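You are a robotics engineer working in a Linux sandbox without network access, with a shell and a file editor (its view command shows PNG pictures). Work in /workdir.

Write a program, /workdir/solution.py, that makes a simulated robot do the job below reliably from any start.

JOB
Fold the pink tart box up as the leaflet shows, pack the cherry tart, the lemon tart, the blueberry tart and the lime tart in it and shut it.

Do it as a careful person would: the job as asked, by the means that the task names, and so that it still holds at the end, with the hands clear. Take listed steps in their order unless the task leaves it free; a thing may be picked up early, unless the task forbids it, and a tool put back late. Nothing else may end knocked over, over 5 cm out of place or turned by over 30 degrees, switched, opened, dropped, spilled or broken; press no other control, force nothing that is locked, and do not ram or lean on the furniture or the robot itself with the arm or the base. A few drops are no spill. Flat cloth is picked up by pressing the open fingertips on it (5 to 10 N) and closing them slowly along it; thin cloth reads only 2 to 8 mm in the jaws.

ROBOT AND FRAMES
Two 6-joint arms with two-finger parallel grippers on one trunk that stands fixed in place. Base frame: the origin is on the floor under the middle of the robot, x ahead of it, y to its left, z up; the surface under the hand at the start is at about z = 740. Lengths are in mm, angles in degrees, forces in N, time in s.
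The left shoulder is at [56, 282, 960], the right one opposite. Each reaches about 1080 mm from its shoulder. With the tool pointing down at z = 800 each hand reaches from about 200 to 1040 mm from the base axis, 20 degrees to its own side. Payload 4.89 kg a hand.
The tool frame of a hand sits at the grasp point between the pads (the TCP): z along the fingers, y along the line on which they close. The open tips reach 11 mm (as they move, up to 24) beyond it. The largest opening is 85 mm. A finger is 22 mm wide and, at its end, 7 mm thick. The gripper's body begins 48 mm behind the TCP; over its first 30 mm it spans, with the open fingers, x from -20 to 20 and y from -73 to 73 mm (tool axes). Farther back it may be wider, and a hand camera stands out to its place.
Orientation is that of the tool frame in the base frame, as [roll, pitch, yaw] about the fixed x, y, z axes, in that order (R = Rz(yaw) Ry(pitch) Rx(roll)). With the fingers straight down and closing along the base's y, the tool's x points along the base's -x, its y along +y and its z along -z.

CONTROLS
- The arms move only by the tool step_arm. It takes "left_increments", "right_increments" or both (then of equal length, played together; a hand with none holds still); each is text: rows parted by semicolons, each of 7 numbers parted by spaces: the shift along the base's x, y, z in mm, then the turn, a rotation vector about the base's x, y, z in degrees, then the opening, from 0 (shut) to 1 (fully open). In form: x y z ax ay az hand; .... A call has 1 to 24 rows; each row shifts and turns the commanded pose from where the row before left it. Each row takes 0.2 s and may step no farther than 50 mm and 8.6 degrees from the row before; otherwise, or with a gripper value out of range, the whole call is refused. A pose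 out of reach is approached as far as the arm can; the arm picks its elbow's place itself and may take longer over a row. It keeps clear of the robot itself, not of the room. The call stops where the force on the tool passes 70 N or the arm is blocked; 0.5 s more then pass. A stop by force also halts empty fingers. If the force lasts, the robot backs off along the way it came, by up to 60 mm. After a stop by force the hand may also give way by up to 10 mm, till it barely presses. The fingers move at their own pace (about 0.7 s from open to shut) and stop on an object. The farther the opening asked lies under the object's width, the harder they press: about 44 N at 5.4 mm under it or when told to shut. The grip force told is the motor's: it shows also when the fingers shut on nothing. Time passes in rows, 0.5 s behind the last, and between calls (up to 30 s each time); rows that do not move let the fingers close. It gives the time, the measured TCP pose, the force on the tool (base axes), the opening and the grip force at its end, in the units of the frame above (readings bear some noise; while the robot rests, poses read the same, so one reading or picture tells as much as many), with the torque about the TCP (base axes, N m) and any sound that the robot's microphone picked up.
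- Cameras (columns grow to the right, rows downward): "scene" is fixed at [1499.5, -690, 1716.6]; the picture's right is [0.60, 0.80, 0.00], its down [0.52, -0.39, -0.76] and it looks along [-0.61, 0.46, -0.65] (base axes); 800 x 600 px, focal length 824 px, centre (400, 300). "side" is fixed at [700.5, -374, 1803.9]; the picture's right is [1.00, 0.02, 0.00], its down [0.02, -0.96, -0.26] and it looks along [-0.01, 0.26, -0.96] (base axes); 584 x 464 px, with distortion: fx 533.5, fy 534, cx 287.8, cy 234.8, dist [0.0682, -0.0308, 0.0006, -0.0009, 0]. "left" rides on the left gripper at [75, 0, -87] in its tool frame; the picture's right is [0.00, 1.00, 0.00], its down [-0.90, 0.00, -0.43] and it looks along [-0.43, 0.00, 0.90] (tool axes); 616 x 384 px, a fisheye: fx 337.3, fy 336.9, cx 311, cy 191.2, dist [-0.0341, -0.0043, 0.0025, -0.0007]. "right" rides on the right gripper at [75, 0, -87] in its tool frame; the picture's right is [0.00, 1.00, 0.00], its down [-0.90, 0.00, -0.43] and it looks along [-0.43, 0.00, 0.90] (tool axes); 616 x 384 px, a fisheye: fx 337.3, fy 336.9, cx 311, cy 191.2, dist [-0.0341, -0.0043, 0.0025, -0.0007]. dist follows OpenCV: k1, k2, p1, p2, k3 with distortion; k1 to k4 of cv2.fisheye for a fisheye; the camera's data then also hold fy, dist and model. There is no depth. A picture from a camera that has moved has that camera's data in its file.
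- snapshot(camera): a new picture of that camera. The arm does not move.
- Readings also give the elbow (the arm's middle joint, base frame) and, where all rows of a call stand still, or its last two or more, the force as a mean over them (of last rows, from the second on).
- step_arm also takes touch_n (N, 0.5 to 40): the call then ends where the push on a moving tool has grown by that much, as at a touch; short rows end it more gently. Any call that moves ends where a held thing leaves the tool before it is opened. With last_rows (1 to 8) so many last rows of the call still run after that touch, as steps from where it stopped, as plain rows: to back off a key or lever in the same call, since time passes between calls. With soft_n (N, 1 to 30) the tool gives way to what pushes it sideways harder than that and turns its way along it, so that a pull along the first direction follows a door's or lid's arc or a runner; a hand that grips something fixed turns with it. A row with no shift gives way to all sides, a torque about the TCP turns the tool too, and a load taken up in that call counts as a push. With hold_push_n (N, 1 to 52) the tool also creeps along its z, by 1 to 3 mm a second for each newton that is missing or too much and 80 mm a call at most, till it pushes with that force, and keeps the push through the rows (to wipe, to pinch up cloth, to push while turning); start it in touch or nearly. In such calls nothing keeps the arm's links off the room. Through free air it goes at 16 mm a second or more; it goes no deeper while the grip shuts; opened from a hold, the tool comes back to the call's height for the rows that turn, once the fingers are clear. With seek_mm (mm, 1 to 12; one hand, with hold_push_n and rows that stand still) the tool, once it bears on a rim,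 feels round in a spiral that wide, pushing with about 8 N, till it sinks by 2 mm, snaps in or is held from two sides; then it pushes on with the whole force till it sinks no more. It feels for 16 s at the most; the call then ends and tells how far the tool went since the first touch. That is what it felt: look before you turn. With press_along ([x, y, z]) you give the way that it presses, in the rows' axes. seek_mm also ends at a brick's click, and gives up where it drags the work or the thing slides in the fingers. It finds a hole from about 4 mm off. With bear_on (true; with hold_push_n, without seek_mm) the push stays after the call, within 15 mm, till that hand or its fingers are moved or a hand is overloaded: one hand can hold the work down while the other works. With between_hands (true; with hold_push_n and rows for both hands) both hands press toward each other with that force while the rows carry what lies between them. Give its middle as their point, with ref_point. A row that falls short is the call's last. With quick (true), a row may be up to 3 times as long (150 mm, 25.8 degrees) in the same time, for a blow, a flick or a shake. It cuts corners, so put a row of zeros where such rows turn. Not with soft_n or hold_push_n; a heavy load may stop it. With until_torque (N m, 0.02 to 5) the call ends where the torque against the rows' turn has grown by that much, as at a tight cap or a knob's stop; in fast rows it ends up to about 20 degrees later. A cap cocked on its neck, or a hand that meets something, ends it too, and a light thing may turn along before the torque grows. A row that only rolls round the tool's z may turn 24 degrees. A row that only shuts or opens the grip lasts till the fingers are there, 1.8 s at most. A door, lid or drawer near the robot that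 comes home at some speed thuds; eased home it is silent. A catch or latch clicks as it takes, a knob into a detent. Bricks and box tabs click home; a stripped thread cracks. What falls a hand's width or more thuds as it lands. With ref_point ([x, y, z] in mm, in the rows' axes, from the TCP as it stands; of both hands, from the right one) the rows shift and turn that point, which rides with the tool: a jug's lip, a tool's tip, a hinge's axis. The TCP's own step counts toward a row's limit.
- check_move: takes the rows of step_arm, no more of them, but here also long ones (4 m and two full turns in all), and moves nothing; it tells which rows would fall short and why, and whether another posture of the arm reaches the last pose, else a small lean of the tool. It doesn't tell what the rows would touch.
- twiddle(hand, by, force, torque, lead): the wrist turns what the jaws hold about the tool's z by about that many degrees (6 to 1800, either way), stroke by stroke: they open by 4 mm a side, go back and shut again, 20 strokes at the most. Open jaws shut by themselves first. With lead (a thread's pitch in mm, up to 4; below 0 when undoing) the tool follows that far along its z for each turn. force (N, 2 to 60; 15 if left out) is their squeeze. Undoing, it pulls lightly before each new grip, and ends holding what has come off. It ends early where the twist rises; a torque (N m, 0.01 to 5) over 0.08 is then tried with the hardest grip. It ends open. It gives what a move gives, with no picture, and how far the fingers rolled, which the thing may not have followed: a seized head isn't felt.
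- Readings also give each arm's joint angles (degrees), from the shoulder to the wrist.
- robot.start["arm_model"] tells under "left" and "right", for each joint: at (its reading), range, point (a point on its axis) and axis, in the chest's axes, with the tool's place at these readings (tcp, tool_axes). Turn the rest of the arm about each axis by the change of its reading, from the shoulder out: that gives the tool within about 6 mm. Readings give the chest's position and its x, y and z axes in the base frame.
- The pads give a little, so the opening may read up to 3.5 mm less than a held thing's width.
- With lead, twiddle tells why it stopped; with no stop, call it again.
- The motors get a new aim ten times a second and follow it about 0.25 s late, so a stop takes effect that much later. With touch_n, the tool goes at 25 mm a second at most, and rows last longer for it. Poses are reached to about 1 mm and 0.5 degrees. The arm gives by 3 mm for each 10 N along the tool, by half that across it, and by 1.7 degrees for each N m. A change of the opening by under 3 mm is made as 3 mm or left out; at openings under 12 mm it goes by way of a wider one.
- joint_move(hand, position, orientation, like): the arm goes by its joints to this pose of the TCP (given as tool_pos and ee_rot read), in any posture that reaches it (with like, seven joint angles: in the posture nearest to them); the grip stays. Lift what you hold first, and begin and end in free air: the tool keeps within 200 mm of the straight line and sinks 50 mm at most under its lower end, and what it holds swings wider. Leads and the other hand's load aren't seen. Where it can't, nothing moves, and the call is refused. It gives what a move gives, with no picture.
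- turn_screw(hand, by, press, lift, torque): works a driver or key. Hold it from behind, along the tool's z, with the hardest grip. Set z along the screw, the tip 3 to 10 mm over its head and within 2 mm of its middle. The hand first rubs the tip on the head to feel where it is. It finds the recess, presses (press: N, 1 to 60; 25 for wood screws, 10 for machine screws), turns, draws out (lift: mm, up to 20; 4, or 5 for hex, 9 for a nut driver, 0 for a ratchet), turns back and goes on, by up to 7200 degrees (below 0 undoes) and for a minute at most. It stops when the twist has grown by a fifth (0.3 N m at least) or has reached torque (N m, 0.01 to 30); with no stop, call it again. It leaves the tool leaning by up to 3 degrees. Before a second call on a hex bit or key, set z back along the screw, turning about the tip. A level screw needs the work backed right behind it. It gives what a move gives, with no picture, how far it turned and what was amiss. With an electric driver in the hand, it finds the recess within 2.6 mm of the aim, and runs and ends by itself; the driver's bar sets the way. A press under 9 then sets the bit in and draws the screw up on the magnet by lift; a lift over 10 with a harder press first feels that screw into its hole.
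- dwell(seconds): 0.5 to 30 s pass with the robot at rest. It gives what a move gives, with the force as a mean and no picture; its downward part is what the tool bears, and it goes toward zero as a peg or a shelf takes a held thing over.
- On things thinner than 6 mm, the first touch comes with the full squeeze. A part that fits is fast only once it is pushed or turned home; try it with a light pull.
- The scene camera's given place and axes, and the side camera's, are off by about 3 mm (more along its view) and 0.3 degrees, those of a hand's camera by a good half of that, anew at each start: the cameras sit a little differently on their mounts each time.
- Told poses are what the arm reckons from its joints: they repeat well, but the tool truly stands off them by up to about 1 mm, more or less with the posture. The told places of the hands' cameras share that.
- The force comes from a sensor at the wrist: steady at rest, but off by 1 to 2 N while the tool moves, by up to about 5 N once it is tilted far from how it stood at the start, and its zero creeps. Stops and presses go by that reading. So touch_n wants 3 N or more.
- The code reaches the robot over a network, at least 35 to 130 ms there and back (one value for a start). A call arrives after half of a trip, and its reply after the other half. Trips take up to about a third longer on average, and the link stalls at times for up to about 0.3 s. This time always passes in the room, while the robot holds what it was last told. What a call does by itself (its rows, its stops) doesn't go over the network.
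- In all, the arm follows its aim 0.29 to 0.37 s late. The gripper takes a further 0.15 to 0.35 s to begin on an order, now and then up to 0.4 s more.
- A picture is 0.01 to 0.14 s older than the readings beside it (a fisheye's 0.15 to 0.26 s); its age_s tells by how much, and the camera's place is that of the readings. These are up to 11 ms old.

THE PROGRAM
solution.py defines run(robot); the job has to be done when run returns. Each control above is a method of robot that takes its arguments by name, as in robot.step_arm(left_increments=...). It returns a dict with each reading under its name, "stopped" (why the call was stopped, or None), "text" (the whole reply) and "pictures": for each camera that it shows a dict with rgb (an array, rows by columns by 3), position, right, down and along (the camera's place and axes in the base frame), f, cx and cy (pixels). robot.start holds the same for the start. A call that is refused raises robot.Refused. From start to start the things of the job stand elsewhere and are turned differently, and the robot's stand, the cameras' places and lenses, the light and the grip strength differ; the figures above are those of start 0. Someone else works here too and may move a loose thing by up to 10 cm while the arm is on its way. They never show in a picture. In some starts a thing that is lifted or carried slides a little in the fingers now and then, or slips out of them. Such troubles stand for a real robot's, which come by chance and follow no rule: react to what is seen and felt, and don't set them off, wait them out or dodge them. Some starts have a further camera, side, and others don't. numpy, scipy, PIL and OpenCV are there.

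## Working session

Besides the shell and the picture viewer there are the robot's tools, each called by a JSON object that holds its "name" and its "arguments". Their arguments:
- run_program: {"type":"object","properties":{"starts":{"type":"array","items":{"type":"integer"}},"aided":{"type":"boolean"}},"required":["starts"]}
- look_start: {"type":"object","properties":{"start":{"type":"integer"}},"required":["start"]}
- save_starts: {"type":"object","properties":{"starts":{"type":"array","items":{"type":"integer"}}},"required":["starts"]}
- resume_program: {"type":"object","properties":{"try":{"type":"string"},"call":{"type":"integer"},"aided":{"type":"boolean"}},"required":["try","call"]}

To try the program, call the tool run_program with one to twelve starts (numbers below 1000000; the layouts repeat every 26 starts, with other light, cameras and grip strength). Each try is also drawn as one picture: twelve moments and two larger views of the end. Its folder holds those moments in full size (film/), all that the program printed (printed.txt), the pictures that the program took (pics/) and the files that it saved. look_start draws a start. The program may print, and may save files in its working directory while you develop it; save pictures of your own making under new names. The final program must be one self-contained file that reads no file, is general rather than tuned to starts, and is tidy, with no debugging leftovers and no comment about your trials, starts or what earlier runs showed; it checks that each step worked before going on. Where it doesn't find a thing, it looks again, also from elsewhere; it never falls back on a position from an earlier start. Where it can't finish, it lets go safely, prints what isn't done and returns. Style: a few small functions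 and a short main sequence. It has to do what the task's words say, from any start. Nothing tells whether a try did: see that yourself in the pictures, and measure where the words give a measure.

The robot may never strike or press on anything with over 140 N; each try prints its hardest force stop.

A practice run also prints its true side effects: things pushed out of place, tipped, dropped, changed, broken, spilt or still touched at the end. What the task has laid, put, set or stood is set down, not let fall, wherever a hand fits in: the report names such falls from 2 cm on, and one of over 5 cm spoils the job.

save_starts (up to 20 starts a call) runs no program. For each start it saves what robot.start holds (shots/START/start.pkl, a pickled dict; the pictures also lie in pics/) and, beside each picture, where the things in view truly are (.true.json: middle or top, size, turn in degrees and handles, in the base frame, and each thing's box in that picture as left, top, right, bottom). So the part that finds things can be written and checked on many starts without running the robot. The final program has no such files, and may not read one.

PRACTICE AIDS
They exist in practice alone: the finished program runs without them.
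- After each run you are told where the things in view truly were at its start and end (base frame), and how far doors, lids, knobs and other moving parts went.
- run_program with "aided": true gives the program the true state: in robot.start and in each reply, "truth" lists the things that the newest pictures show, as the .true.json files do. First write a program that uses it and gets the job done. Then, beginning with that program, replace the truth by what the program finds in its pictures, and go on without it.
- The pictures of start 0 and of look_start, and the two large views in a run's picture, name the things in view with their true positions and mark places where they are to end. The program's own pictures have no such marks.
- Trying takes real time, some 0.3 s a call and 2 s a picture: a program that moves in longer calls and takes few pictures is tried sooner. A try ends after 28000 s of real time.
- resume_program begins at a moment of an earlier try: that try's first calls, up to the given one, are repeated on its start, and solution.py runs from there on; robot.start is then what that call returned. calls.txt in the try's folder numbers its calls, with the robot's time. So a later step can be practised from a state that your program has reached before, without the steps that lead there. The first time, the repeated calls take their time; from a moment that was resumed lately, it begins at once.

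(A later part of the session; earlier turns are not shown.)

```bash
cd /workdir && ls && ls src && wc -l src/*
```

```text
B
F
L
R
V
__pycache__
cam.py
devlib.py
dry.py
ed.py
ends.py
ends_083.png
ends_085.png
exp.py
exp_grip.py
exp_inj.py
exp_nudge.py
exp_shut.py
final_v1.py
final_v2.py
final_v3.py
harness.py
kin.py
layouts.pkl
leaf.npy
lp.py
meet.pkl
mv.py
pics
plot.py
runs
shots
solution.py
sq.py
src
src_061
src_old
src_v3
start0
steps.py
summ.py
t.py
t10.py
t11.py
t12.py
t13.py
t14.py
t15.py
t16.py
t17.py
t18.py
t19.py
t20.py
t21.py
t22.py
t23.py
t24.py
t25.py
t3.py
t4.py
t5.py
t6.py
t7.py
t8.py
t9.py
tds.py
tds0.pkl
tds1.pkl
tds2.py
tl2.py
tl3.py
tl4.py
tl5.pkl
tl5.py
tlr.py
tp.py
truth.py
tt.py
tt2.py
tt3.py
tt4.py
tt5.py
tt6.py
tt7.py
tv.py
tv2.py
v.png
v1.png
a_geometry.py
b_vision.py
c_arms.py
d_plan.py
e_rig.py
f_find.py
g_tarts.py
h_fold.py
i_main.py
  145 src/a_geometry.py
  104 src/b_vision.py
  126 src/c_arms.py
  157 src/d_plan.py
  139 src/e_rig.py
  154 src/f_find.py
  138 src/g_tarts.py
  322 src/h_fold.py
   39 src/i_main.py
 1324 total
all steps in src (STEPS list in i_main). dry.py = offline margins over 26 layouts. ./R <run|-> <step> [until] builds dev solution (resume from state.pkl; Q="'all'" quiet). ed.py sub/func edit helpers
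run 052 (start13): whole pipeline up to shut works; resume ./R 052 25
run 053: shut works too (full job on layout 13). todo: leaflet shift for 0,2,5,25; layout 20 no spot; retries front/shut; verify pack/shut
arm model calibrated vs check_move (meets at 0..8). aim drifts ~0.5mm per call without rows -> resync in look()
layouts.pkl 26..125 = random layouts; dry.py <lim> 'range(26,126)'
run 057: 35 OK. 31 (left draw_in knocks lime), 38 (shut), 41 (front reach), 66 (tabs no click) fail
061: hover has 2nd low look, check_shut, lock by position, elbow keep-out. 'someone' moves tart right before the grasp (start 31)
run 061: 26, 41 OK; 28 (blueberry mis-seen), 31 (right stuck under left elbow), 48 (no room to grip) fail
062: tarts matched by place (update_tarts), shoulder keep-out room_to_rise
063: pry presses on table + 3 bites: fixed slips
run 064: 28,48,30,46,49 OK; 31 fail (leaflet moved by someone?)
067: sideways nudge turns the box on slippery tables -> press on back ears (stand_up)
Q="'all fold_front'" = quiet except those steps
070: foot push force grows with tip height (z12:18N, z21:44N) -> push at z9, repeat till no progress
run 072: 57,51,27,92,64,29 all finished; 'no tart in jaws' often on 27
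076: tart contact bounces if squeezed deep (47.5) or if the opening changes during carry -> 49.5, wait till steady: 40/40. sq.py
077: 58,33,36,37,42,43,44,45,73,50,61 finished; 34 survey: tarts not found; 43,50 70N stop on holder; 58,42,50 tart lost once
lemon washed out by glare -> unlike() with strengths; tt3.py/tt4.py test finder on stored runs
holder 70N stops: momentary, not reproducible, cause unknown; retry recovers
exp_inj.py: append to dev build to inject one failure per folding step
080 (injected faults): all steps recover except mid lock_front (sprung open fw53 or half locked) -> never let go there; shut retry must skip ready_box
081: Rig.press() re-press after holder jolt works; lock_front loops; next: dry.py check, strip, final tally
./F = final build
082: 104,106,129 OK; 109 fails: someone moved tart out of reach (1110; max 1086; ~1.5% of starts, accepted). ear approach +12 out
083 (final_v1.py, unaided): 112,113,117,124,126,127,131,134,135,145,200,222 all finished, no stops/side effects; 'no tart in jaws' once in 112,124,131
final_v2 = v1 + top press at foot-12.5 + tidy. ends.py <run> = sheet of end crops
085 (final_v2 unaided 260,262,263,266,267,270,271,272,276,277,279,285): 11/12; 276 tart moved to 1087 = out of reach; 272 left upper arm blocked on 'something outside' in fold_wing x2
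086: 272's block = left elbow on leaflet top -> elbow limb r55, wing crease at u=202; short grip (SHORT=20) added
087: events are random per try. tilt -58 lets forearm touch -> dropped. pad front is ~at the aim (no +5)
090: coax() added (drag by shut fingertips) instead of short grip
tarts_in: fine pass over the best 1/30 of the spots (narrow peaks)
091: coax works on layout 2. final_v3.py = elbow fix + coax + finer tarts_in
092 (final_v3 unaided 286,288,289,291,295,298,302,306,307,309,310,311): 9/12; 286 lime fell 6cm into box; 298 survey tarts not found; 307 box not found; 311 'no room to grip' once
307: right camera overexposed (card+table white; gain fixed per start). 298: lemon scored -0.28 < CLEAR. lp.py = offline helpers (load, sheet)
shots 1000-1156 saved. extremes: right cam 307,277; left 1092,1059; scene 1056; dark 1064; warm 1004
layer 'card' (overexposure-proof) for box fits; src_v3 = src before that
```

```bash
cd /workdir && ls runs | tail -15 && ls runs/092_start286 && cat runs/092_start286/printed.txt | tail -20 && cat F R L
```

```text
090_start106
091_start28
091_start51
092_start286
092_start288
092_start289
092_start291
092_start295
092_start298
092_start302
092_start306
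092_start307
092_start309
092_start310
092_start311
calls.txt
film
film.png
pics
printed.txt
solution.py
pack: there is no tart in the jaws
#!/bin/bash
# final build: src without debug lines
cd /workdir; cat src/*.py | grep -v "^ *P('" > solution.py; python3 -m py_compile solution.py && grep -n "\bP(\|\bTR\b\|tbox\|ttart" solution.py; wc -l solution.py
#!/usr/bin/env python3
"""./R run_prefix step [until] : build for resuming at a step; ./R - 0 [until]: from the start"""
import sys,glob,pickle,os
out="QUIET=%s\n"%os.environ.get('Q',"('survey',)")
if sys.argv[1]!='-':
    d=sorted(glob.glob('/workdir/runs/%s*'%sys.argv[1]))[-1]; st=pickle.load(open(d+'/state.pkl','rb'))[int(sys.argv[2])]
    out+='RESUME=%r\n'%st; print(os.path.basename(d),'call',pickle.loads(st)[0])
if len(sys.argv)>3: out+='UNTIL=%s\n'%sys.argv[3]
open('/workdir/exp.py','w').write(out); os.system('/workdir/B exp.py')
if os.environ.get('ONE'):
    s=open('/workdir/solution.py').read(); open('/workdir/solution.py','w').write(s.replace('for _ in range(4):\n        try:','for _ in range(%s):\n        try:'%os.environ['ONE']))
#!/bin/bash
N=$(ls /workdir/runs | tail -1 | cut -c1-3); date
for D in /workdir/runs/${N}_*; do echo $D; grep -v "${2:-^hold\|^edge\|^confirm\|^hover}" $D/log.txt | tail -n ${1:-200} | cut -c1-210; done
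```

```bash
cd /workdir && cat src/a_geometry.py src/b_vision.py src/e_rig.py
```

```text
"""Fold the pink tart box, pack the four tarts in it and shut it.

A thing's pose is (x, y, heading). Its own frame has u along the heading, v to the left and z up
from the table. The box's frame lies in the middle of its floor, with u toward the lid.
"""
import contextlib
import itertools
import re

import cv2
import numpy as np
from scipy.optimize import linear_sum_assignment
from scipy.spatial import KDTree
from scipy.spatial.transform import Rotation

TABLE_Z = 740.0
LEFT, RIGHT = 1, -1
HAND = {LEFT: "left", RIGHT: "right"}


class Failed(Exception):
    """A step could not be done."""


class Slipped(Failed):
    """A move ended because the jaws seemed to lose what they held."""


# ---------------------------------------------------------------- geometry

def vec(*values):
    return np.array(values, float)


def sin(degrees):
    return np.sin(np.radians(degrees))


def cos(degrees):
    return np.cos(np.radians(degrees))


def norm(vectors):
    return np.linalg.norm(vectors, axis=-1)


def wrap(degrees):
    return (degrees + 180) % 360 - 180


def grid(*axes):
    return np.array(list(itertools.product(*axes)), float)


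def to_world(pose, points):
    """Points of a thing's frame in the world's. Poses and points broadcast."""
    (x, y, heading), (u, v, z) = (np.moveaxis(np.asarray(a, float), -1, 0) for a in (pose, points))
    c, s = cos(heading), sin(heading)
    return np.stack(np.broadcast_arrays(x + c * u - s * v, y + s * u + c * v, z), -1)


def to_local(pose, points):
    return to_world(pose * vec(0, 0, -1), points - pose * vec(1, 1, 0))


def apart(pose, other):
    return norm(vec(*(pose - other)[:2], 3 * wrap(pose[2] - other[2])))


def outline(corners, z=0.0, spacing=14):
    """Points along a convex polygon's edges, and the same points moved 1 mm outward."""
    corners, rows = np.array(corners, float), []
    for a, b in zip(corners, np.roll(corners, -1, 0)):
        count = max(1, round(norm(b - a) / spacing))
        out = vec(b[1] - a[1], a[0] - b[0]) / norm(b - a)
        out *= np.sign(out @ (a - corners.mean(0)))
        rows += [[[*p, z], [*p + out, z]] for p in a + np.outer(np.arange(count) + 0.5, b - a) / count]
    return np.array(rows)


def ring(radius, centre=(0, 0), count=12):
    angles = np.arange(count) * 360 / count
    return np.c_[cos(angles), sin(angles)] * radius + centre


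# ---------------------------------------------------------------- the things

CARD, WALL, LID = 3.0, 50.8, 162.5
SIDE_V, EAR_U, FRONT_U, BACK_U, WING_V = 81.3, 83.3, -86.8, 87.0, 76.7
FLAP_U = BACK_U + WALL + LID


def strip(u0, half0, u1, half1):
    return [(u0, -half0), (u1, -half1), (u1, half1), (u0, half0)]


# name: (parent, a point of the crease, the way from the crease to the free edge, corners)
PANELS = {
    "front": (None, (FRONT_U, 0), (-1, 0), strip(FRONT_U, 83, -140, 83)),
    "inner wall": ("front", (-140, 0), (-1, 0), strip(-140, 78, -194, 78)),
    "back": (None, (BACK_U, 0), (1, 0), strip(BACK_U, 83, BACK_U + WALL, 83)),
    "lid": ("back", (BACK_U + WALL, 0), (1, 0), strip(BACK_U + WALL, 78, FLAP_U, 78)),
    "flap": ("lid", (FLAP_U, 0), (1, 0), strip(FLAP_U, 72, 345, 61)),
}
for _side, _name in HAND.items():
    PANELS[f"{_name} side"] = (None, (0, _side * SIDE_V), (0, _side), vec(1, _side) * [
        (-EAR_U, SIDE_V), (EAR_U, SIDE_V), (EAR_U, 133), (-EAR_U, 133)])
    PANELS[f"{_name} wing"] = ("lid", (202, _side * WING_V), (0, _side), vec(1, _side) * [
        (144, 78), (155, 98), (190, 121), (279, 121), (295, 78)])
    for _end, _where in ((-1, "front"), (1, "back")):
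        PANELS[f"{_name} {_where} ear"] = (f"{_name} side", (_end * EAR_U, 0), (_end, 0), vec(_end, _side) * [
            (EAR_U, 85), (142, 85), (142, 122), (122, 132), (EAR_U, 132)])


def panel_edges(name, folds):
    """A panel's outline in the box's frame, with the creases bent by the angles in folds."""
    edges = outline(PANELS[name][3], CARD).reshape(-1, 3)
    while name:
        parent, (u, v), (du, dv), _ = PANELS[name]
        crease = vec(u, v, CARD / 2)
        edges = crease + Rotation.from_rotvec(vec(dv, -du, 0) * folds.get(name, 0), degrees=True).apply(edges - crease)
        name = parent
    return edges.reshape(-1, 2, 3)


def box_edges(folds):
    return np.concatenate([panel_edges(name, folds) for name in PANELS])


# The leaflet's frame lies in the middle of its foot. The board leans toward +v.
BOARD_HALF, BOARD_LENGTH, BOARD_UP = 210, 305, vec(0, 0.495, 0.869)
LEAFLET_BASE = (-BOARD_HALF, 0), (BOARD_HALF, 200)
DRAWINGS = [ring(29, (u, up), 8) for u in (-150, -50, 50, 151) for up in (140, 225)] + [
    [(69, 12), (133, 12), (133, 82), (69, 82)], [(-146, 45), (-94, 14), (-54, 52), (-105, 87)]]
LEAFLET_EDGES = np.concatenate([outline(d) for d in DRAWINGS])[..., :2] @ [(1, 0, 0), BOARD_UP]

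# The table's frame lies in its near right corner.
TABLE_EDGES = np.array([e for e in outline([(0, 0), (900, 0), (900, 500), (0, 500)], spacing=25) if min(e[0, :2]) == 0])

TART_RADIUS, TART_GRIP = 27.5, 49.5
TART_RINGS = np.array([[(*p, z) for p in ring(r, count=16)]  # three in the filling, two at the crust, one outside
                       for r, z in ((7, 18), (13, 18), (18, 18), (25, 18), (30, 18), (43, 9))])
CRUST = (0.87, 0.72, 0.5)  # colours are relative to the table's
FILLINGS = {"cherry": (0.82, 0.55, 0.45), "lemon": (1.03, 0.98, 0.55),
            "blueberry": (0.7, 0.6, 0.65), "lime": (0.8, 1.05, 0.55)}


# ---------------------------------------------------------------- seeing

FAINT, CLEAR = 0.0, 0.35  # likenesses to a tart


class View:
    """A picture, with its colours taken relative to the table's."""

    def __init__(self, picture):
        self.camera = picture
        rgb = cv2.GaussianBlur(picture["rgb"].astype(np.float32), (0, 0), 0.8)
        r, g, b = cv2.split(rgb)
        magenta = (r + b - 2 * g) / (r + g + b + 30)
        lit = (r > 0.7 * np.percentile(r, 97)) & (g > 0.65 * np.percentile(g, 97)) & (r > g - 3)
        wood = lit & (magenta < np.percentile(magenta[lit], 8) + 0.015)
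        magenta -= np.median(magenta[wood])
        colour = rgb / np.median(rgb[wood], axis=0)
        vivid = np.clip((255 - np.median(b[wood])) / 70, 0.1, 1)  # overexposure pales the card, even to white
        warm = np.log(np.sqrt(colour[..., 0] + 0.1) / (colour[..., 2] + 0.3))
        soft = lambda excess: np.clip(excess * 25, -1, 1) * np.clip((colour[..., 0] - 0.2) * 8, 0, 1)
        self.layers = {"colour": colour, "bright": np.clip((colour[..., 0] - 0.58) * 8, -1, 1),
                       "pink": soft(magenta - 0.065), "crust": soft(warm - cv2.GaussianBlur(warm, (0, 0), 6)),
                       "card": soft(np.maximum(magenta / vivid - 0.065, (b - 251) / 80))}

    def project(self, points):
        c = self.camera
        rays = (points + vec(0, 0, TABLE_Z) - c["position"]) @ np.transpose([c["right"], c["down"], c["along"]])
        x, y, z = np.moveaxis(rays, -1, 0)
        x, y, k = x / np.maximum(z, 1), y / np.maximum(z, 1), c.get("dist")
        r2 = x * x + y * y + 1e-12
        if c.get("model") == "fisheye":
            angle = np.arctan(np.sqrt(r2))
            scale = angle * np.polyval([*k[::-1], 1], angle ** 2) / np.sqrt(r2)
            x, y = x * scale, y * scale
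        elif k is not None:
            scale = np.polyval([k[4], k[1], k[0], 1], np.minimum(r2, 1))
            x, y = x * scale, y * scale
        return c["f"] * x + c["cx"] - 0.5, c.get("fy", c["f"]) * y + c["cy"] - 0.5

    def sample(self, layer, points):
        """A layer's values at a table (rows by columns) of world points; 0 outside the picture."""
        return cv2.remap(self.layers[layer], *np.float32(self.project(points)), cv2.INTER_LINEAR)


def contrast(views, layer, edges, poses, reach):
    """For each pose, how clearly the layer is set inside the edges and clear outside them."""
    step = (edges[:, 1] - edges[:, 0]) * reach
    inside, outside = (to_world(poses[:, None], edges[:, 0] + k * step) for k in (-1, 1))
    return np.mean([np.minimum(v.sample(layer, inside), -v.sample(layer, outside)).clip(0) for v in views], (0, 2))


def fit(views, layer, edges, poses, step):
    """Narrow a grid of poses, step mm apart, down to the one that fits best; gives it and its score."""
    around = grid(*[(-1, 0, 1)] * 3) * vec(1, 1, 0.25)
    while True:
        scores = contrast(views, layer, edges, poses, max(step, 1.2))
        if step < 0.4:
            pose = poses[scores.argmax()]
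            return pose, max(contrast([view], layer, edges, pose[None], 2.5)[0] for view in views)
        step /= 2
        best = poses[np.argsort(-scores)[:40 if step > 2 else 4]]
        poses = np.unique((best[:, None] + around * step).reshape(-1, 3), axis=0)


def poses_around(pose, span_u, span_v, span_heading, step):
    spans = (span_u, step), (span_v, step), (span_heading, step / 4)
    offsets = grid(*(np.arange(-(span // k), span // k + 1) * k for span, k in spans))
    return to_world(pose, offsets) + vec(0, 0, pose[2])


def unlike(seen, colour, strengths):
    """How far colours are from one that glare may pale and shade deepen. Hue counts more than brightness."""
    return np.min([norm((seen - 1 + k * (1 - vec(*colour))) @ (np.eye(3) - 0.17)).mean(1) for k in strengths], 0)


def likeness(view, spots):
    """How like each kind of tart each spot looks: a filling, a crust, and a pale or pink ground round it."""
    points = spots[:, None] + TART_RINGS.reshape(-1, 3)
    colours = view.sample("colour", points).reshape(len(spots), -1, 16, 3)
    pink, crust = (view.sample(layer, points).reshape(len(spots), -1, 16) for layer in ("pink", "crust"))
    colours[:, -1][pink[:, -1] > 0] = 1
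    colours /= np.median(colours[:, -1, :, 0], 1).clip(0.5)[:, None, None, None]
    quarters = colours[:, :3].reshape(-1, 3, 4, 4, 3).mean((1, 3))
    warmth = np.log((colours[..., 0] + 0.15) / (colours[..., 2] + 0.15))
    warmer = (warmth[:, 3] - np.median(warmth[:, -1:], 2)).clip(0, 0.3)
    rim = 1.5 * warmer + 0.9 * (crust[:, 3] - crust[:, 4]) - 0.5 * pink[:, 3].clip(0)
    ground = (1 - colours[:, -1].min(2)).clip(0.15, 0.6).mean(1)
    shape = rim.mean(1) - unlike(colours[:, 3], CRUST, (1, 1.5)) - ground
    return np.array([shape - 1.5 * unlike(quarters, filling, (0.5, 1, 1.6)) for filling in FILLINGS.values()])


def tarts_in(views, spots):
    """The places near the spots that look at least faintly like a tart, each with its likeness to every kind."""
    kinds_at = lambda places: np.max([likeness(view, places) for view in views], 0)
    likely = spots[np.argsort(-kinds_at(spots).max(0))[:len(spots) // 30]]
    places = np.unique((likely[:, None] + grid(range(-3, 4), range(-3, 4), [0])).reshape(-1, 3), axis=0)
    kinds, found = kinds_at(places), []
    while kinds.max() > FAINT:
        index = kinds.max(0).argmax()
        found.append((places[index], dict(zip(FILLINGS, kinds[:, index]))))
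        kinds[:, norm(places - places[index]) < 45] = -1
    return found


# ---------------------------------------------------------------- the robot

class Rig:
    """The robot, and what it knows of the things on the table."""

    def __init__(self, robot):
        self.robot, self.reading = robot, robot.start
        self.aims = {side: parked(side) for side in HAND}
        self.holder, self.holding_force, self.presses = None, 0, 0  # the hand that bears on the box
        self.camera_shift = np.zeros(3)  # of the right hand's camera, in the tool's axes
        self.table = self.leaflet = self.box = self.work_pose = self.stops = None
        self.tarts, self.packed, self.folds, self.clicks = dict.fromkeys(FILLINGS), [], {}, 0
        for side in HAND:
            self.take_measured_aim(side)

    @property
    def frame(self):
        """The box's frame, turned about while the lid points at the robot."""
        return self.box + vec(0, 0, 180) * (abs(wrap(self.box[2] - self.table[2])) > 110)

    def other_tarts(self, name):
        return [tart for other, tart in self.tarts.items() if other != name] + self.packed

    def obstacles(self, name=None):
        """Points on the raised card and on all tarts but the named one."""
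        card = to_world(self.box, box_edges(self.folds)[:, 0])
        return np.concatenate([card[card[:, 2] > 10]] + [tart + TART_RINGS[4, ::2] for tart in self.other_tarts(name)])

    def read(self, side, what):
        return np.array(self.reading[f"{HAND[side]}_{what}"], float)

    def turn(self, side):
        return Rotation.from_euler("xyz", self.read(side, "ee_rot"), degrees=True)

    def tip(self, side):
        return self.read(side, "tool_pos") + self.turn(side).apply(FINGERTIP) - vec(0, 0, TABLE_Z)

    def force(self, side):
        """The force on a hand, in the box's axes."""
        return to_local(self.frame * vec(0, 0, 1), self.read(side, "contact_force"))

    def take_measured_aim(self, side):
        top = self.turn(side).apply([0, 0, -1])
        lean = np.degrees(top[:2] / np.sinc(np.arccos(min(top[2], 1)) / np.pi))
        pose = aim(*self.tip(side), 0, lean, self.aims[side][6])
        pose[5] = -(orientation(pose).inv() * self.turn(side)).as_rotvec(degrees=True)[2]
        self.aims[side] = unwound(side, [pose])[0]

    def move(self, side, aims, step=35, **options):
        """Take one hand through aims in the world's frame. Tells whether a touch ended the move."""
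        path = [self.aims[side]]
        for goal in unwound(side, aims):
            change = goal - path[-1]
            count = int(np.ceil(max(1, norm(change[:3]) / step, norm(change[3:6]) / 7)))
            path += [np.append(pose[:6], goal[6]) for pose in np.linspace(path[-1], goal, count + 1)[1:]]
        path = np.array(path)
        turns = orientation(path)
        rows = np.c_[np.diff(path[:, :3] - turns.apply(FINGERTIP), axis=0),
                     (turns[1:] * turns[:-1].inv()).as_rotvec(degrees=True), path[1:, 6] / 85]
        for first in range(0, len(rows), 24):
            hands = {side: rows[first:first + 24]}
            if not options and self.holder != -side:  # without rows the other hand would give up its push
                hands[-side] = 0 * hands[side] + aim(0, 0, 0, opening=self.aims[-side][6] / 85)
            self.reading = self.robot.step_arm(**options, **{
                f"{HAND[hand]}_increments": ";".join(" ".join(f"{value:.4f}" for value in row) for row in batch)
                for hand, batch in hands.items()})
            self.aims[side] = path[first + len(hands[side])]
            self.clicks += str(self.reading.get("heard")).count("click")
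            why = self.reading["stopped"] or ""
            if why or "out of reach" in self.reading["text"]:
                for hand in hands:
                    self.take_measured_aim(hand)
                jolt = re.search(rf"row (\d+) \({HAND[-side]} hand", why)
                if jolt and self.holder == -side and self.presses < 4:  # the holding hand has let off
                    P('!! jolt', why)
                    self.take_measured_aim(-side)
                    self.press()
                    return self.move(side, path[first + int(jolt[1]):], step, **options)
                if why and "touch_n" in options:
                    return True
                raise (Slipped if "left the tool" in why else Failed)(why or f"the {HAND[side]} arm is out of reach")
        return False

    def press(self):
        """The holding hand bears down where it stands, and keeps on doing so."""
        self.presses += 1
        self.move(self.holder, [self.aims[self.holder] - aim(*to_world(self.frame * vec(0, 0, 1), [creep, 0, 0]))
                                for creep in (0, 0, 0, 1, 2, 3, 3, 3, 3)],
                  hold_push_n=self.holding_force, bear_on=True, press_along=[0, 0, -1])

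    def work(self, side, aims, step=35, **options):
        """The same, for aims in the box's frame."""
        return self.move(side, placed(self.frame, aims), step, **options)

    def set_jaws(self, side, opening):
        self.move(side, [np.append(self.aims[side][:6], opening)] * 3)

    def rise(self, side, height=LOW):
        """Lift a hand. A press leaves its aim deeper than it was told, so the aim is then read anew."""
        pose = self.aims[side]
        if self.holder == side:
            self.holder = None
            self.move(side, [pose + aim(0, 0, z) for z in [6, 12, 20] + [height + 16 - pose[2]] * 4])
            self.take_measured_aim(side)
        elif pose[2] < height - 10:
            self.move(side, [above(side, pose, pose[2] + 20), above(side, pose, height)])

    def travel(self, side, goal, height=LOW):
        """Go up, across and down to an aim in the world's frame."""
        self.rise(side, height)
        ends = lambda z: unwound(side, [above(side, pose, z) for pose in (self.aims[side], goal)])
        height = max(height, self.aims[side][2], goal[2])
        if self.leaflet is not None and arm_room(side, np.linspace(*ends(height), 15), self.leaflet).min() < 10:
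            height = max(height, HIGH)
        up, across = ends(height)
        self.move(side, [up, across, across, above(side, goal, min(height, goal[2] + 15)), goal], 40)

    def approach(self, side, goal, height=LOW):
        """The same, for an aim in the box's frame."""
        self.travel(side, placed(self.frame, goal), height)

    def park(self, *sides):
        for side in sides:
            if norm(self.aims[side] - parked(side)) > 10:
                self.travel(side, parked(side))

    def wait(self, seconds=0.5):
        self.reading = self.robot.dwell(seconds=seconds)

    def look(self, *cameras):
        self.wait()
        for side in set(HAND) - {self.holder}:  # the aims drift a little from call to call
            self.take_measured_aim(side)
        pictures = {camera: dict(self.robot.snapshot(camera=camera)["pictures"][camera]) for camera in cameras}
        if "right" in pictures:
            pictures["right"]["position"] = self.turn(RIGHT).apply(self.camera_shift) + pictures["right"]["position"]
        return [View(picture) for picture in pictures.values()]
```

```bash
cd /workdir && cat src/f_find.py src/g_tarts.py src/i_main.py
```

```text
# ---------------------------------------------------------------- finding things

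STRAY = 135  # how far a tart may be from where it was last seen
VIEWPOINTS = [[(150, 150, 0), (400, 100, 45)], [(600, 200, 0), (150, 100, 70)], [(650, 50, 60), (300, 250, -30)]]


def look_round(rig):
    """Yields ever more pictures of the table, taken from one place after another."""
    views = []
    rig.park(LEFT)
    for places in VIEWPOINTS:
        for u, v, yaw in places:
            rig.travel(RIGHT, above(RIGHT, placed(rig.table, aim(u, v, 0, yaw, opening=85)), HIGH))
            views += rig.look("right")
        yield views
        views += rig.look("scene")


def update_tarts(rig, views, spots, lost=()):
    """Note where the tarts are seen, telling them apart by their last places and their fillings. Gives their names."""
    for tart in rig.packed:
        spots = spots[norm(spots - tart) > 45]
    names, seen = list(rig.tarts), {}
    moved = lambda name, place: STRAY if name in lost else min(norm(place - rig.tarts[name]), STRAY)
    found = [(place, kinds) for place, kinds in tarts_in(views, spots)
             if max(kinds.values()) > CLEAR or any(moved(name, place) < 15 for name in names)]
    costs = [[moved(name, place) / STRAY - kinds[name] for place, kinds in found] for name in names]
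    for row, column in zip(*linear_sum_assignment(costs)):
        name, (place, _) = names[row], found[column]
        if name in lost or moved(name, place) < STRAY:
            seen[name] = place
    rig.tarts.update(seen)
    return set(seen)


def tarts_round(rig, side, place):
    return update_tarts(rig, rig.look(HAND[side]), place + grid(*[range(-STRAY, STRAY, 5)] * 2, [0]))


def find_tarts(rig, rounds, names):
    spots = to_world(rig.table, grid(range(20, 1000, 6), range(20, 620, 6), [0]))
    spots = spots[(np.minimum(distance(LEFT, spots), distance(RIGHT, spots)) < FARTHEST + 45)
                  & (outside(rig.leaflet, spots, (-BOARD_HALF, 0), (BOARD_HALF, 500)) > 10)]
    for views in rounds:
        if update_tarts(rig, views, spots, names) >= set(names):
            return
    raise Failed("not all tarts were found")


def survey(rig):
    """Find the table, the blank, the leaflet and the tarts, and choose where to fold."""
    for side in HAND:
        rig.travel(side, aim(430, 420 * side, HIGH + 20, opening=85))
    first = rig.look("scene", "left", "right")
    rig.table, _ = fit(first, "bright", TABLE_EDGES, poses_around(vec(300, -200, 0), 260, 400, 64, 24), 24)
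    rounds = look_round(rig)
    for views in rounds:
        rig.table, table = fit(first + views, "bright", TABLE_EDGES, poses_around(rig.table, 200, 200, 24, 24), 24)
        middle, left = (to_world(rig.table, [440, v, rig.table[2]]) for v in (230, 400))
        rig.box, box = fit(first + views, "card", box_edges({})[::2], poses_around(middle, 260, 230, 180, 32), 32)
        rig.leaflet, leaflet = fit(first[1:] + views, "pink", LEAFLET_EDGES, poses_around(left, 320, 130, 24, 16), 16)
        if table > 0.15 and box > 0.08 and leaflet > 0.04:
            find_tarts(rig, itertools.chain([views], rounds), list(rig.tarts))
            rig.work_pose = plan_work_pose(rig.table, rig.leaflet)
            rig.stops = plan_hauls(rig.table, rig.box, rig.work_pose)
            return
    raise Failed("the table, the blank or the leaflet was not found")


def fit_leaflet(rig, views, span=128):
    """The leaflet's pose, or None if it isn't seen."""
    pose, score = fit(views, "pink", LEAFLET_EDGES, poses_around(rig.leaflet, 160, span, 32, 16), 16)
    return pose if score > 0.045 else None


def locate_leaflet(rig):
    rig.park(LEFT)
    rig.travel(RIGHT, parked(RIGHT) + aim(0, 0, 0, 60, (-10, -20)))
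    pose = fit_leaflet(rig, rig.look("scene", "right"), 400)
    P('leaflet', pose, TR.get('box leaflet', {}).get('centre'), TR.get('box leaflet', {}).get('yaw'))
    if pose is None:
        raise Failed("the leaflet was not found")
    rig.leaflet = pose


def overview(rig, side=RIGHT):
    """The right hand's picture of the box from above one of its sides."""
    rig.rise(RIGHT)
    rig.park(LEFT)
    rig.travel(RIGHT, above(RIGHT, placed(rig.frame, beside(side, 75, 50 * side, 0, opening=85)), 190))
    return rig.look("right")


def fit_box(rig, views):
    pose, score = fit(views, "card", box_edges(rig.folds), poses_around(rig.box, 120, 120, 24, 12), 12)
    if score < 0.04:
        raise Failed("the box was not found")
    return pose


def locate_box(rig):
    """Find the box, if need be from its other side and from afar. Gives the pictures."""
    views = overview(rig)
    try:
        rig.box = fit_box(rig, views)
    except Failed:
        views = overview(rig, LEFT) + rig.look("scene")
        rig.box = fit_box(rig, views)
    return views


def check_unmoved(rig, side):
    seen = fit_box(rig, rig.look(HAND[side]))
    P('hold', 'seen', to_local(rig.box, seen)[:2].round(1), (seen - rig.box)[2].round(1))
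    if norm(seen - rig.box) > 14:
        raise Failed("the box has moved")


def true_up(rig):
    """The camera's error turns with the hand, so two pictures of the box half a turn apart tell it."""
    first, second = (fit_box(rig, overview(rig, side)) for side in (LEFT, RIGHT))
    if norm(first - second) > 20:
        raise Failed("the box has moved")
    rig.camera_shift += rig.turn(RIGHT).inv().apply((first - second) * vec(0.5, 0.5, 0))
    rig.box = (first + second) / 2


def confirm(rig, folds, side=RIGHT):
    """Take note of new folds, if the card is no longer seen where it was."""
    views, before = overview(rig, side), rig.folds
    rig.folds = {**before, **folds}
    rig.box = fit_box(rig, views)
    for name in folds:
        old, new = box_edges({**rig.folds, name: 0}), box_edges(rig.folds)
        moved = norm(new - old)[:, 0] > 15
        was, now = (contrast(views, "card", edges[moved], rig.box[None], 3)[0] for edges in (old, new))
        P('confirm', name, '%.2f %.2f' % (was, now), 'err', (to_local(rig.box, tbox())[:2].round(1), wrap(tbox()[2] - rig.box[2]).round(1)) if 'box' in TR else '')
        if was > now + 0.12:
            rig.folds = before
            raise Failed(f"the {name} is not folded")


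def check_shut(rig):
    """Seen from over its right side, a shut box shows no card beyond its walls."""
    rim = outline(strip(FRONT_U - 1.5, SIDE_V, BACK_U + 1.5, SIDE_V), WALL + CARD, 21)
    rim[:len(rim) // 4, :, 2] = 0
    views = overview(rig)
    rig.box, _ = fit(views, "card", rim, poses_around(rig.box, 120, 120, 24, 12), 12)
    beyond = views[0].sample("pink", to_world(rig.box, rim[:, 0] + 6 * (rim[:, 1] - rim[:, 0])).reshape(4, -1, 3))
    P('shut', beyond.mean(1), to_local(rig.box, tbox())[:2] if 'box' in TR else '')
    if beyond.mean(1).max() > 0:
        raise Failed("the lid stands out beyond the walls")


# ---------------------------------------------------------------- the tarts

def coax(rig, side, pose):
    """Draw a tart that lies just too far for a grip nearer, with shut fingertips resting lightly on its crust."""
    way = bearing(pose[:3] - shoulder(side))
    at = lambda out, z: aim(*pose[:2] + out * vec(cos(way), sin(way)), z, pose[5], pose[3:5])
    rig.move(side, [at(0, 42)] * 4 + [at(6, 36)] * 3, 10)
    idle = rig.force(side)
    for z in range(30, 22, -1):
        rig.move(side, [at(6, z)] * 3)
        if (rig.force(side) - idle)[2] > 2.5:
            break
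    rig.move(side, [at(-24, z), at(-24, z), at(-24, 42)], 3)


def hover_over(rig, side, name):
    """Bring open jaws just over a tart, following it if it has been moved. Gives the grip for it."""
    heights = [LOW]
    while len(heights) < 9:
        rig.park(-side)
        tart, height = rig.tarts[name], heights[-1]
        grip = plan_grip(side, tart, rig.leaflet, rig.obstacles(name))
        goal = gripping(side, tart, grip)
        rig.travel(side, above(side, goal, goal[2] + height), 190 if height >= LOW else 0)
        seen = tarts_round(rig, side, tart)
        P('hover', name, grip, height, {n: (rig.tarts[n] - ttart(n))[:2].round(1) for n in seen if n + ' tart' in TR}, rig.tarts[name] - tart)
        if name not in seen:
            if height > LOW:
                find_tarts(rig, look_round(rig), [name])
            heights.append(190 if height == LOW else LOW)
        elif norm(rig.tarts[name] - tart) > (15 if height >= LOW else 6):
            heights.append(LOW)
        elif OVER_TART not in heights[-2:]:
            heights.append(OVER_TART)
        elif distance(side, rig.tarts[name]) > FARTHEST:
            coax(rig, side, gripping(side, rig.tarts[name], (grip[0], -55)))
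            heights.append(LOW)
        else:
            return grip
    raise Failed(f"the {name} tart was not found")


def squeeze(rig, side):
    """Close the jaws on a tart in gentle steps till it rests in them.
    As it gives, the robot may take it for lost and stop."""
    steady = 0
    for _ in range(14):
        try:
            rig.set_jaws(side, np.clip(rig.aims[side][6] - 4.25, TART_GRIP, 58))
            steady = steady + 1 if rig.aims[side][6] == TART_GRIP and 0.4 < rig.read(side, "finger_force") < 4 else 0
        except Slipped:
            steady = 0
            rig.wait(2)
        if steady == 3:
            P('squeeze', _, rig.read(side, "gripper_width"), rig.read(side, "finger_force"))
            return
    raise Failed("there is no tart in the jaws")


def carry(rig, side, name, grip, goal):
    """Pick a tart up and set it down with the hand at the goal."""
    start = gripping(side, rig.tarts[name], grip)
    route = plan_route(rig, side, name, start, goal)
    route = np.array([start, *route, route[-1], goal + aim(0, 0, 10), goal, goal])
    route[:, 6] = TART_GRIP
    rig.move(side, [above(side, start, start[2] + OVER_TART)])
    if rig.move(side, [start], 6, touch_n=3) and rig.tip(side)[2] > start[2] + 4:
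        raise Failed(f"a finger came down on something at the {name} tart")
    passed = 1
    while passed < len(route):
        squeeze(rig, side)
        try:
            rig.move(side, route[passed:], 22)
        except Slipped:
            pass
        except Failed:
            rig.move(side, route[norm(route[:, :3] - rig.tip(side)).argmin()::-1], 22)
            raise
        passed = len(route) - norm(route[::-1, :3] - rig.tip(side)).argmin()
        rig.tarts[name] = rig.tip(side) * vec(1, 1, 0)
        P('carried', passed, len(route), rig.tip(side), rig.read(side, "gripper_width"), rig.read(side, "finger_force"))
    rig.set_jaws(side, goal[6])
    rig.rise(side)


def move_leaflet(rig, goal):
    """Take the leaflet by its top edge, lift it over the tarts and stand it at the goal."""
    at = lambda pose, up, opening, lift=0: placed(pose, on_board(up, opening, lift))
    locate_leaflet(rig)
    if apart(rig.leaflet, goal) > 25:
        rig.travel(LEFT, at(rig.leaflet, BOARD_LENGTH + 40, 70))
        rig.move(LEFT, [at(rig.leaflet, BOARD_LENGTH - 35, opening)
                        for opening in (70, 70, 50, 35, 20, 10, *[0] * 6)], 20)
        rig.move(LEFT, [at(pose, BOARD_LENGTH - 35, 0, lift) for pose, lift in
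                        [(rig.leaflet, 36)] * 3 + [(goal, 36)] * 2 + [(goal, CARD)] * 2], 15)
        rig.move(LEFT, [at(goal, BOARD_LENGTH + up, 70) for up in [-35] * 5 + [40]], 20)
        rig.leaflet = goal
        locate_leaflet(rig)
        if apart(rig.leaflet, goal) > 25:
            raise Failed("the leaflet is not where it should be")
    rig.leaflet = goal


def draw_in(rig, name, spot):
    grip = hover_over(rig, LEFT, name)
    carry(rig, LEFT, name, grip, gripping(LEFT, spot, grip))


def hand_over(rig, name):
    """The left hand brings a tart into the right's reach. The leaflet makes way for it, and is put back."""
    spot, stand = plan_handover(rig, name)
    gap = outside(rig.leaflet, to_world(rig.box, box_edges({})[:, 0]), *LEAFLET_BASE).min()
    home = to_world(rig.leaflet, [0, max(20 - gap, 0), rig.leaflet[2]])  # beside the blank, never on it
    if attempt(rig, move_leaflet, stand):
        attempt(rig, draw_in, name, spot)
    attempt(rig, move_leaflet, home)


def put_aside(rig, name, sweep):
    try:
        plan_grip(RIGHT, rig.tarts[name], rig.leaflet, rig.obstacles(name))
    except Failed:
        hand_over(rig, name)
    grip = hover_over(rig, RIGHT, name)
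    carry(rig, RIGHT, name, grip, gripping(RIGHT, plan_spot(rig, name, grip, sweep), grip))
    if name not in tarts_round(rig, RIGHT, rig.tarts[name]):
        find_tarts(rig, look_round(rig), [name])


def stage_tarts(rig):
    """Move the tarts out of the way of the blank and the hands. Once the blank is in place, fetch the far ones."""
    stops = [rig.box] + rig.stops
    sweep = np.concatenate([[rig.box]] + [slide(*leg) for leg in zip(stops, stops[1:])])
    for name in sorted(3 * list(rig.tarts), key=lambda n: distance(RIGHT, rig.tarts[n])):
        if off_the_way(sweep, rig.tarts[name]) < 0 or not rig.stops and distance(RIGHT, rig.tarts[name]) > NEAR:
            put_aside(rig, name, sweep)


# ---------------------------------------------------------------- the job

PLACES = {"cherry": (-31, -33), "lemon": (35, -33), "blueberry": (35, 33), "lime": (-31, 33)}
STEPS = [(survey,), (stage_tarts,), (fold_side, RIGHT), (haul,), (true_up,), (stage_tarts,),
         (fold_side, RIGHT), (fold_side, LEFT), (fold_ears, LEFT), (fold_ears, RIGHT), (fold_front,),
         (fold_wing, RIGHT), (fold_wing, LEFT), (fold_flap,), (raise_back,),
         *[(pack, name, *place) for name, place in PLACES.items()], (shut,)]


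def let_go(rig, side):
    opening = rig.aims[side][6]
    if side != rig.holder and rig.read(side, "gripper_width") > 1 and opening < 60:
        rig.set_jaws(side, max(opening + 14, 40))
    rig.rise(side)


def attempt(rig, step, *arguments):
    """Do a step, beginning it anew when it fails. Tells whether it is done."""
    for _ in range(4):
        try:
            step(rig, *arguments)
            return True
        except (Failed, rig.robot.Refused) as why:
            print(f"{step.__name__}: {why}")
            for retreat, side in ((let_go, -(rig.holder or RIGHT)), (let_go, rig.holder or RIGHT), (Rig.park, LEFT)):
                with contextlib.suppress(Failed, rig.robot.Refused):
                    retreat(rig, side)
    return False


def run(robot):
    rig, steps = Rig(robot), list(STEPS)
    while steps and attempt(rig, *steps[0]):
        steps.pop(0)
    attempt(rig, Rig.park, LEFT, RIGHT)
    for step, *arguments in steps:
        print("Not done:", step.__name__.replace("_", " "), *(HAND.get(which, which) for which in arguments[:1]))
```

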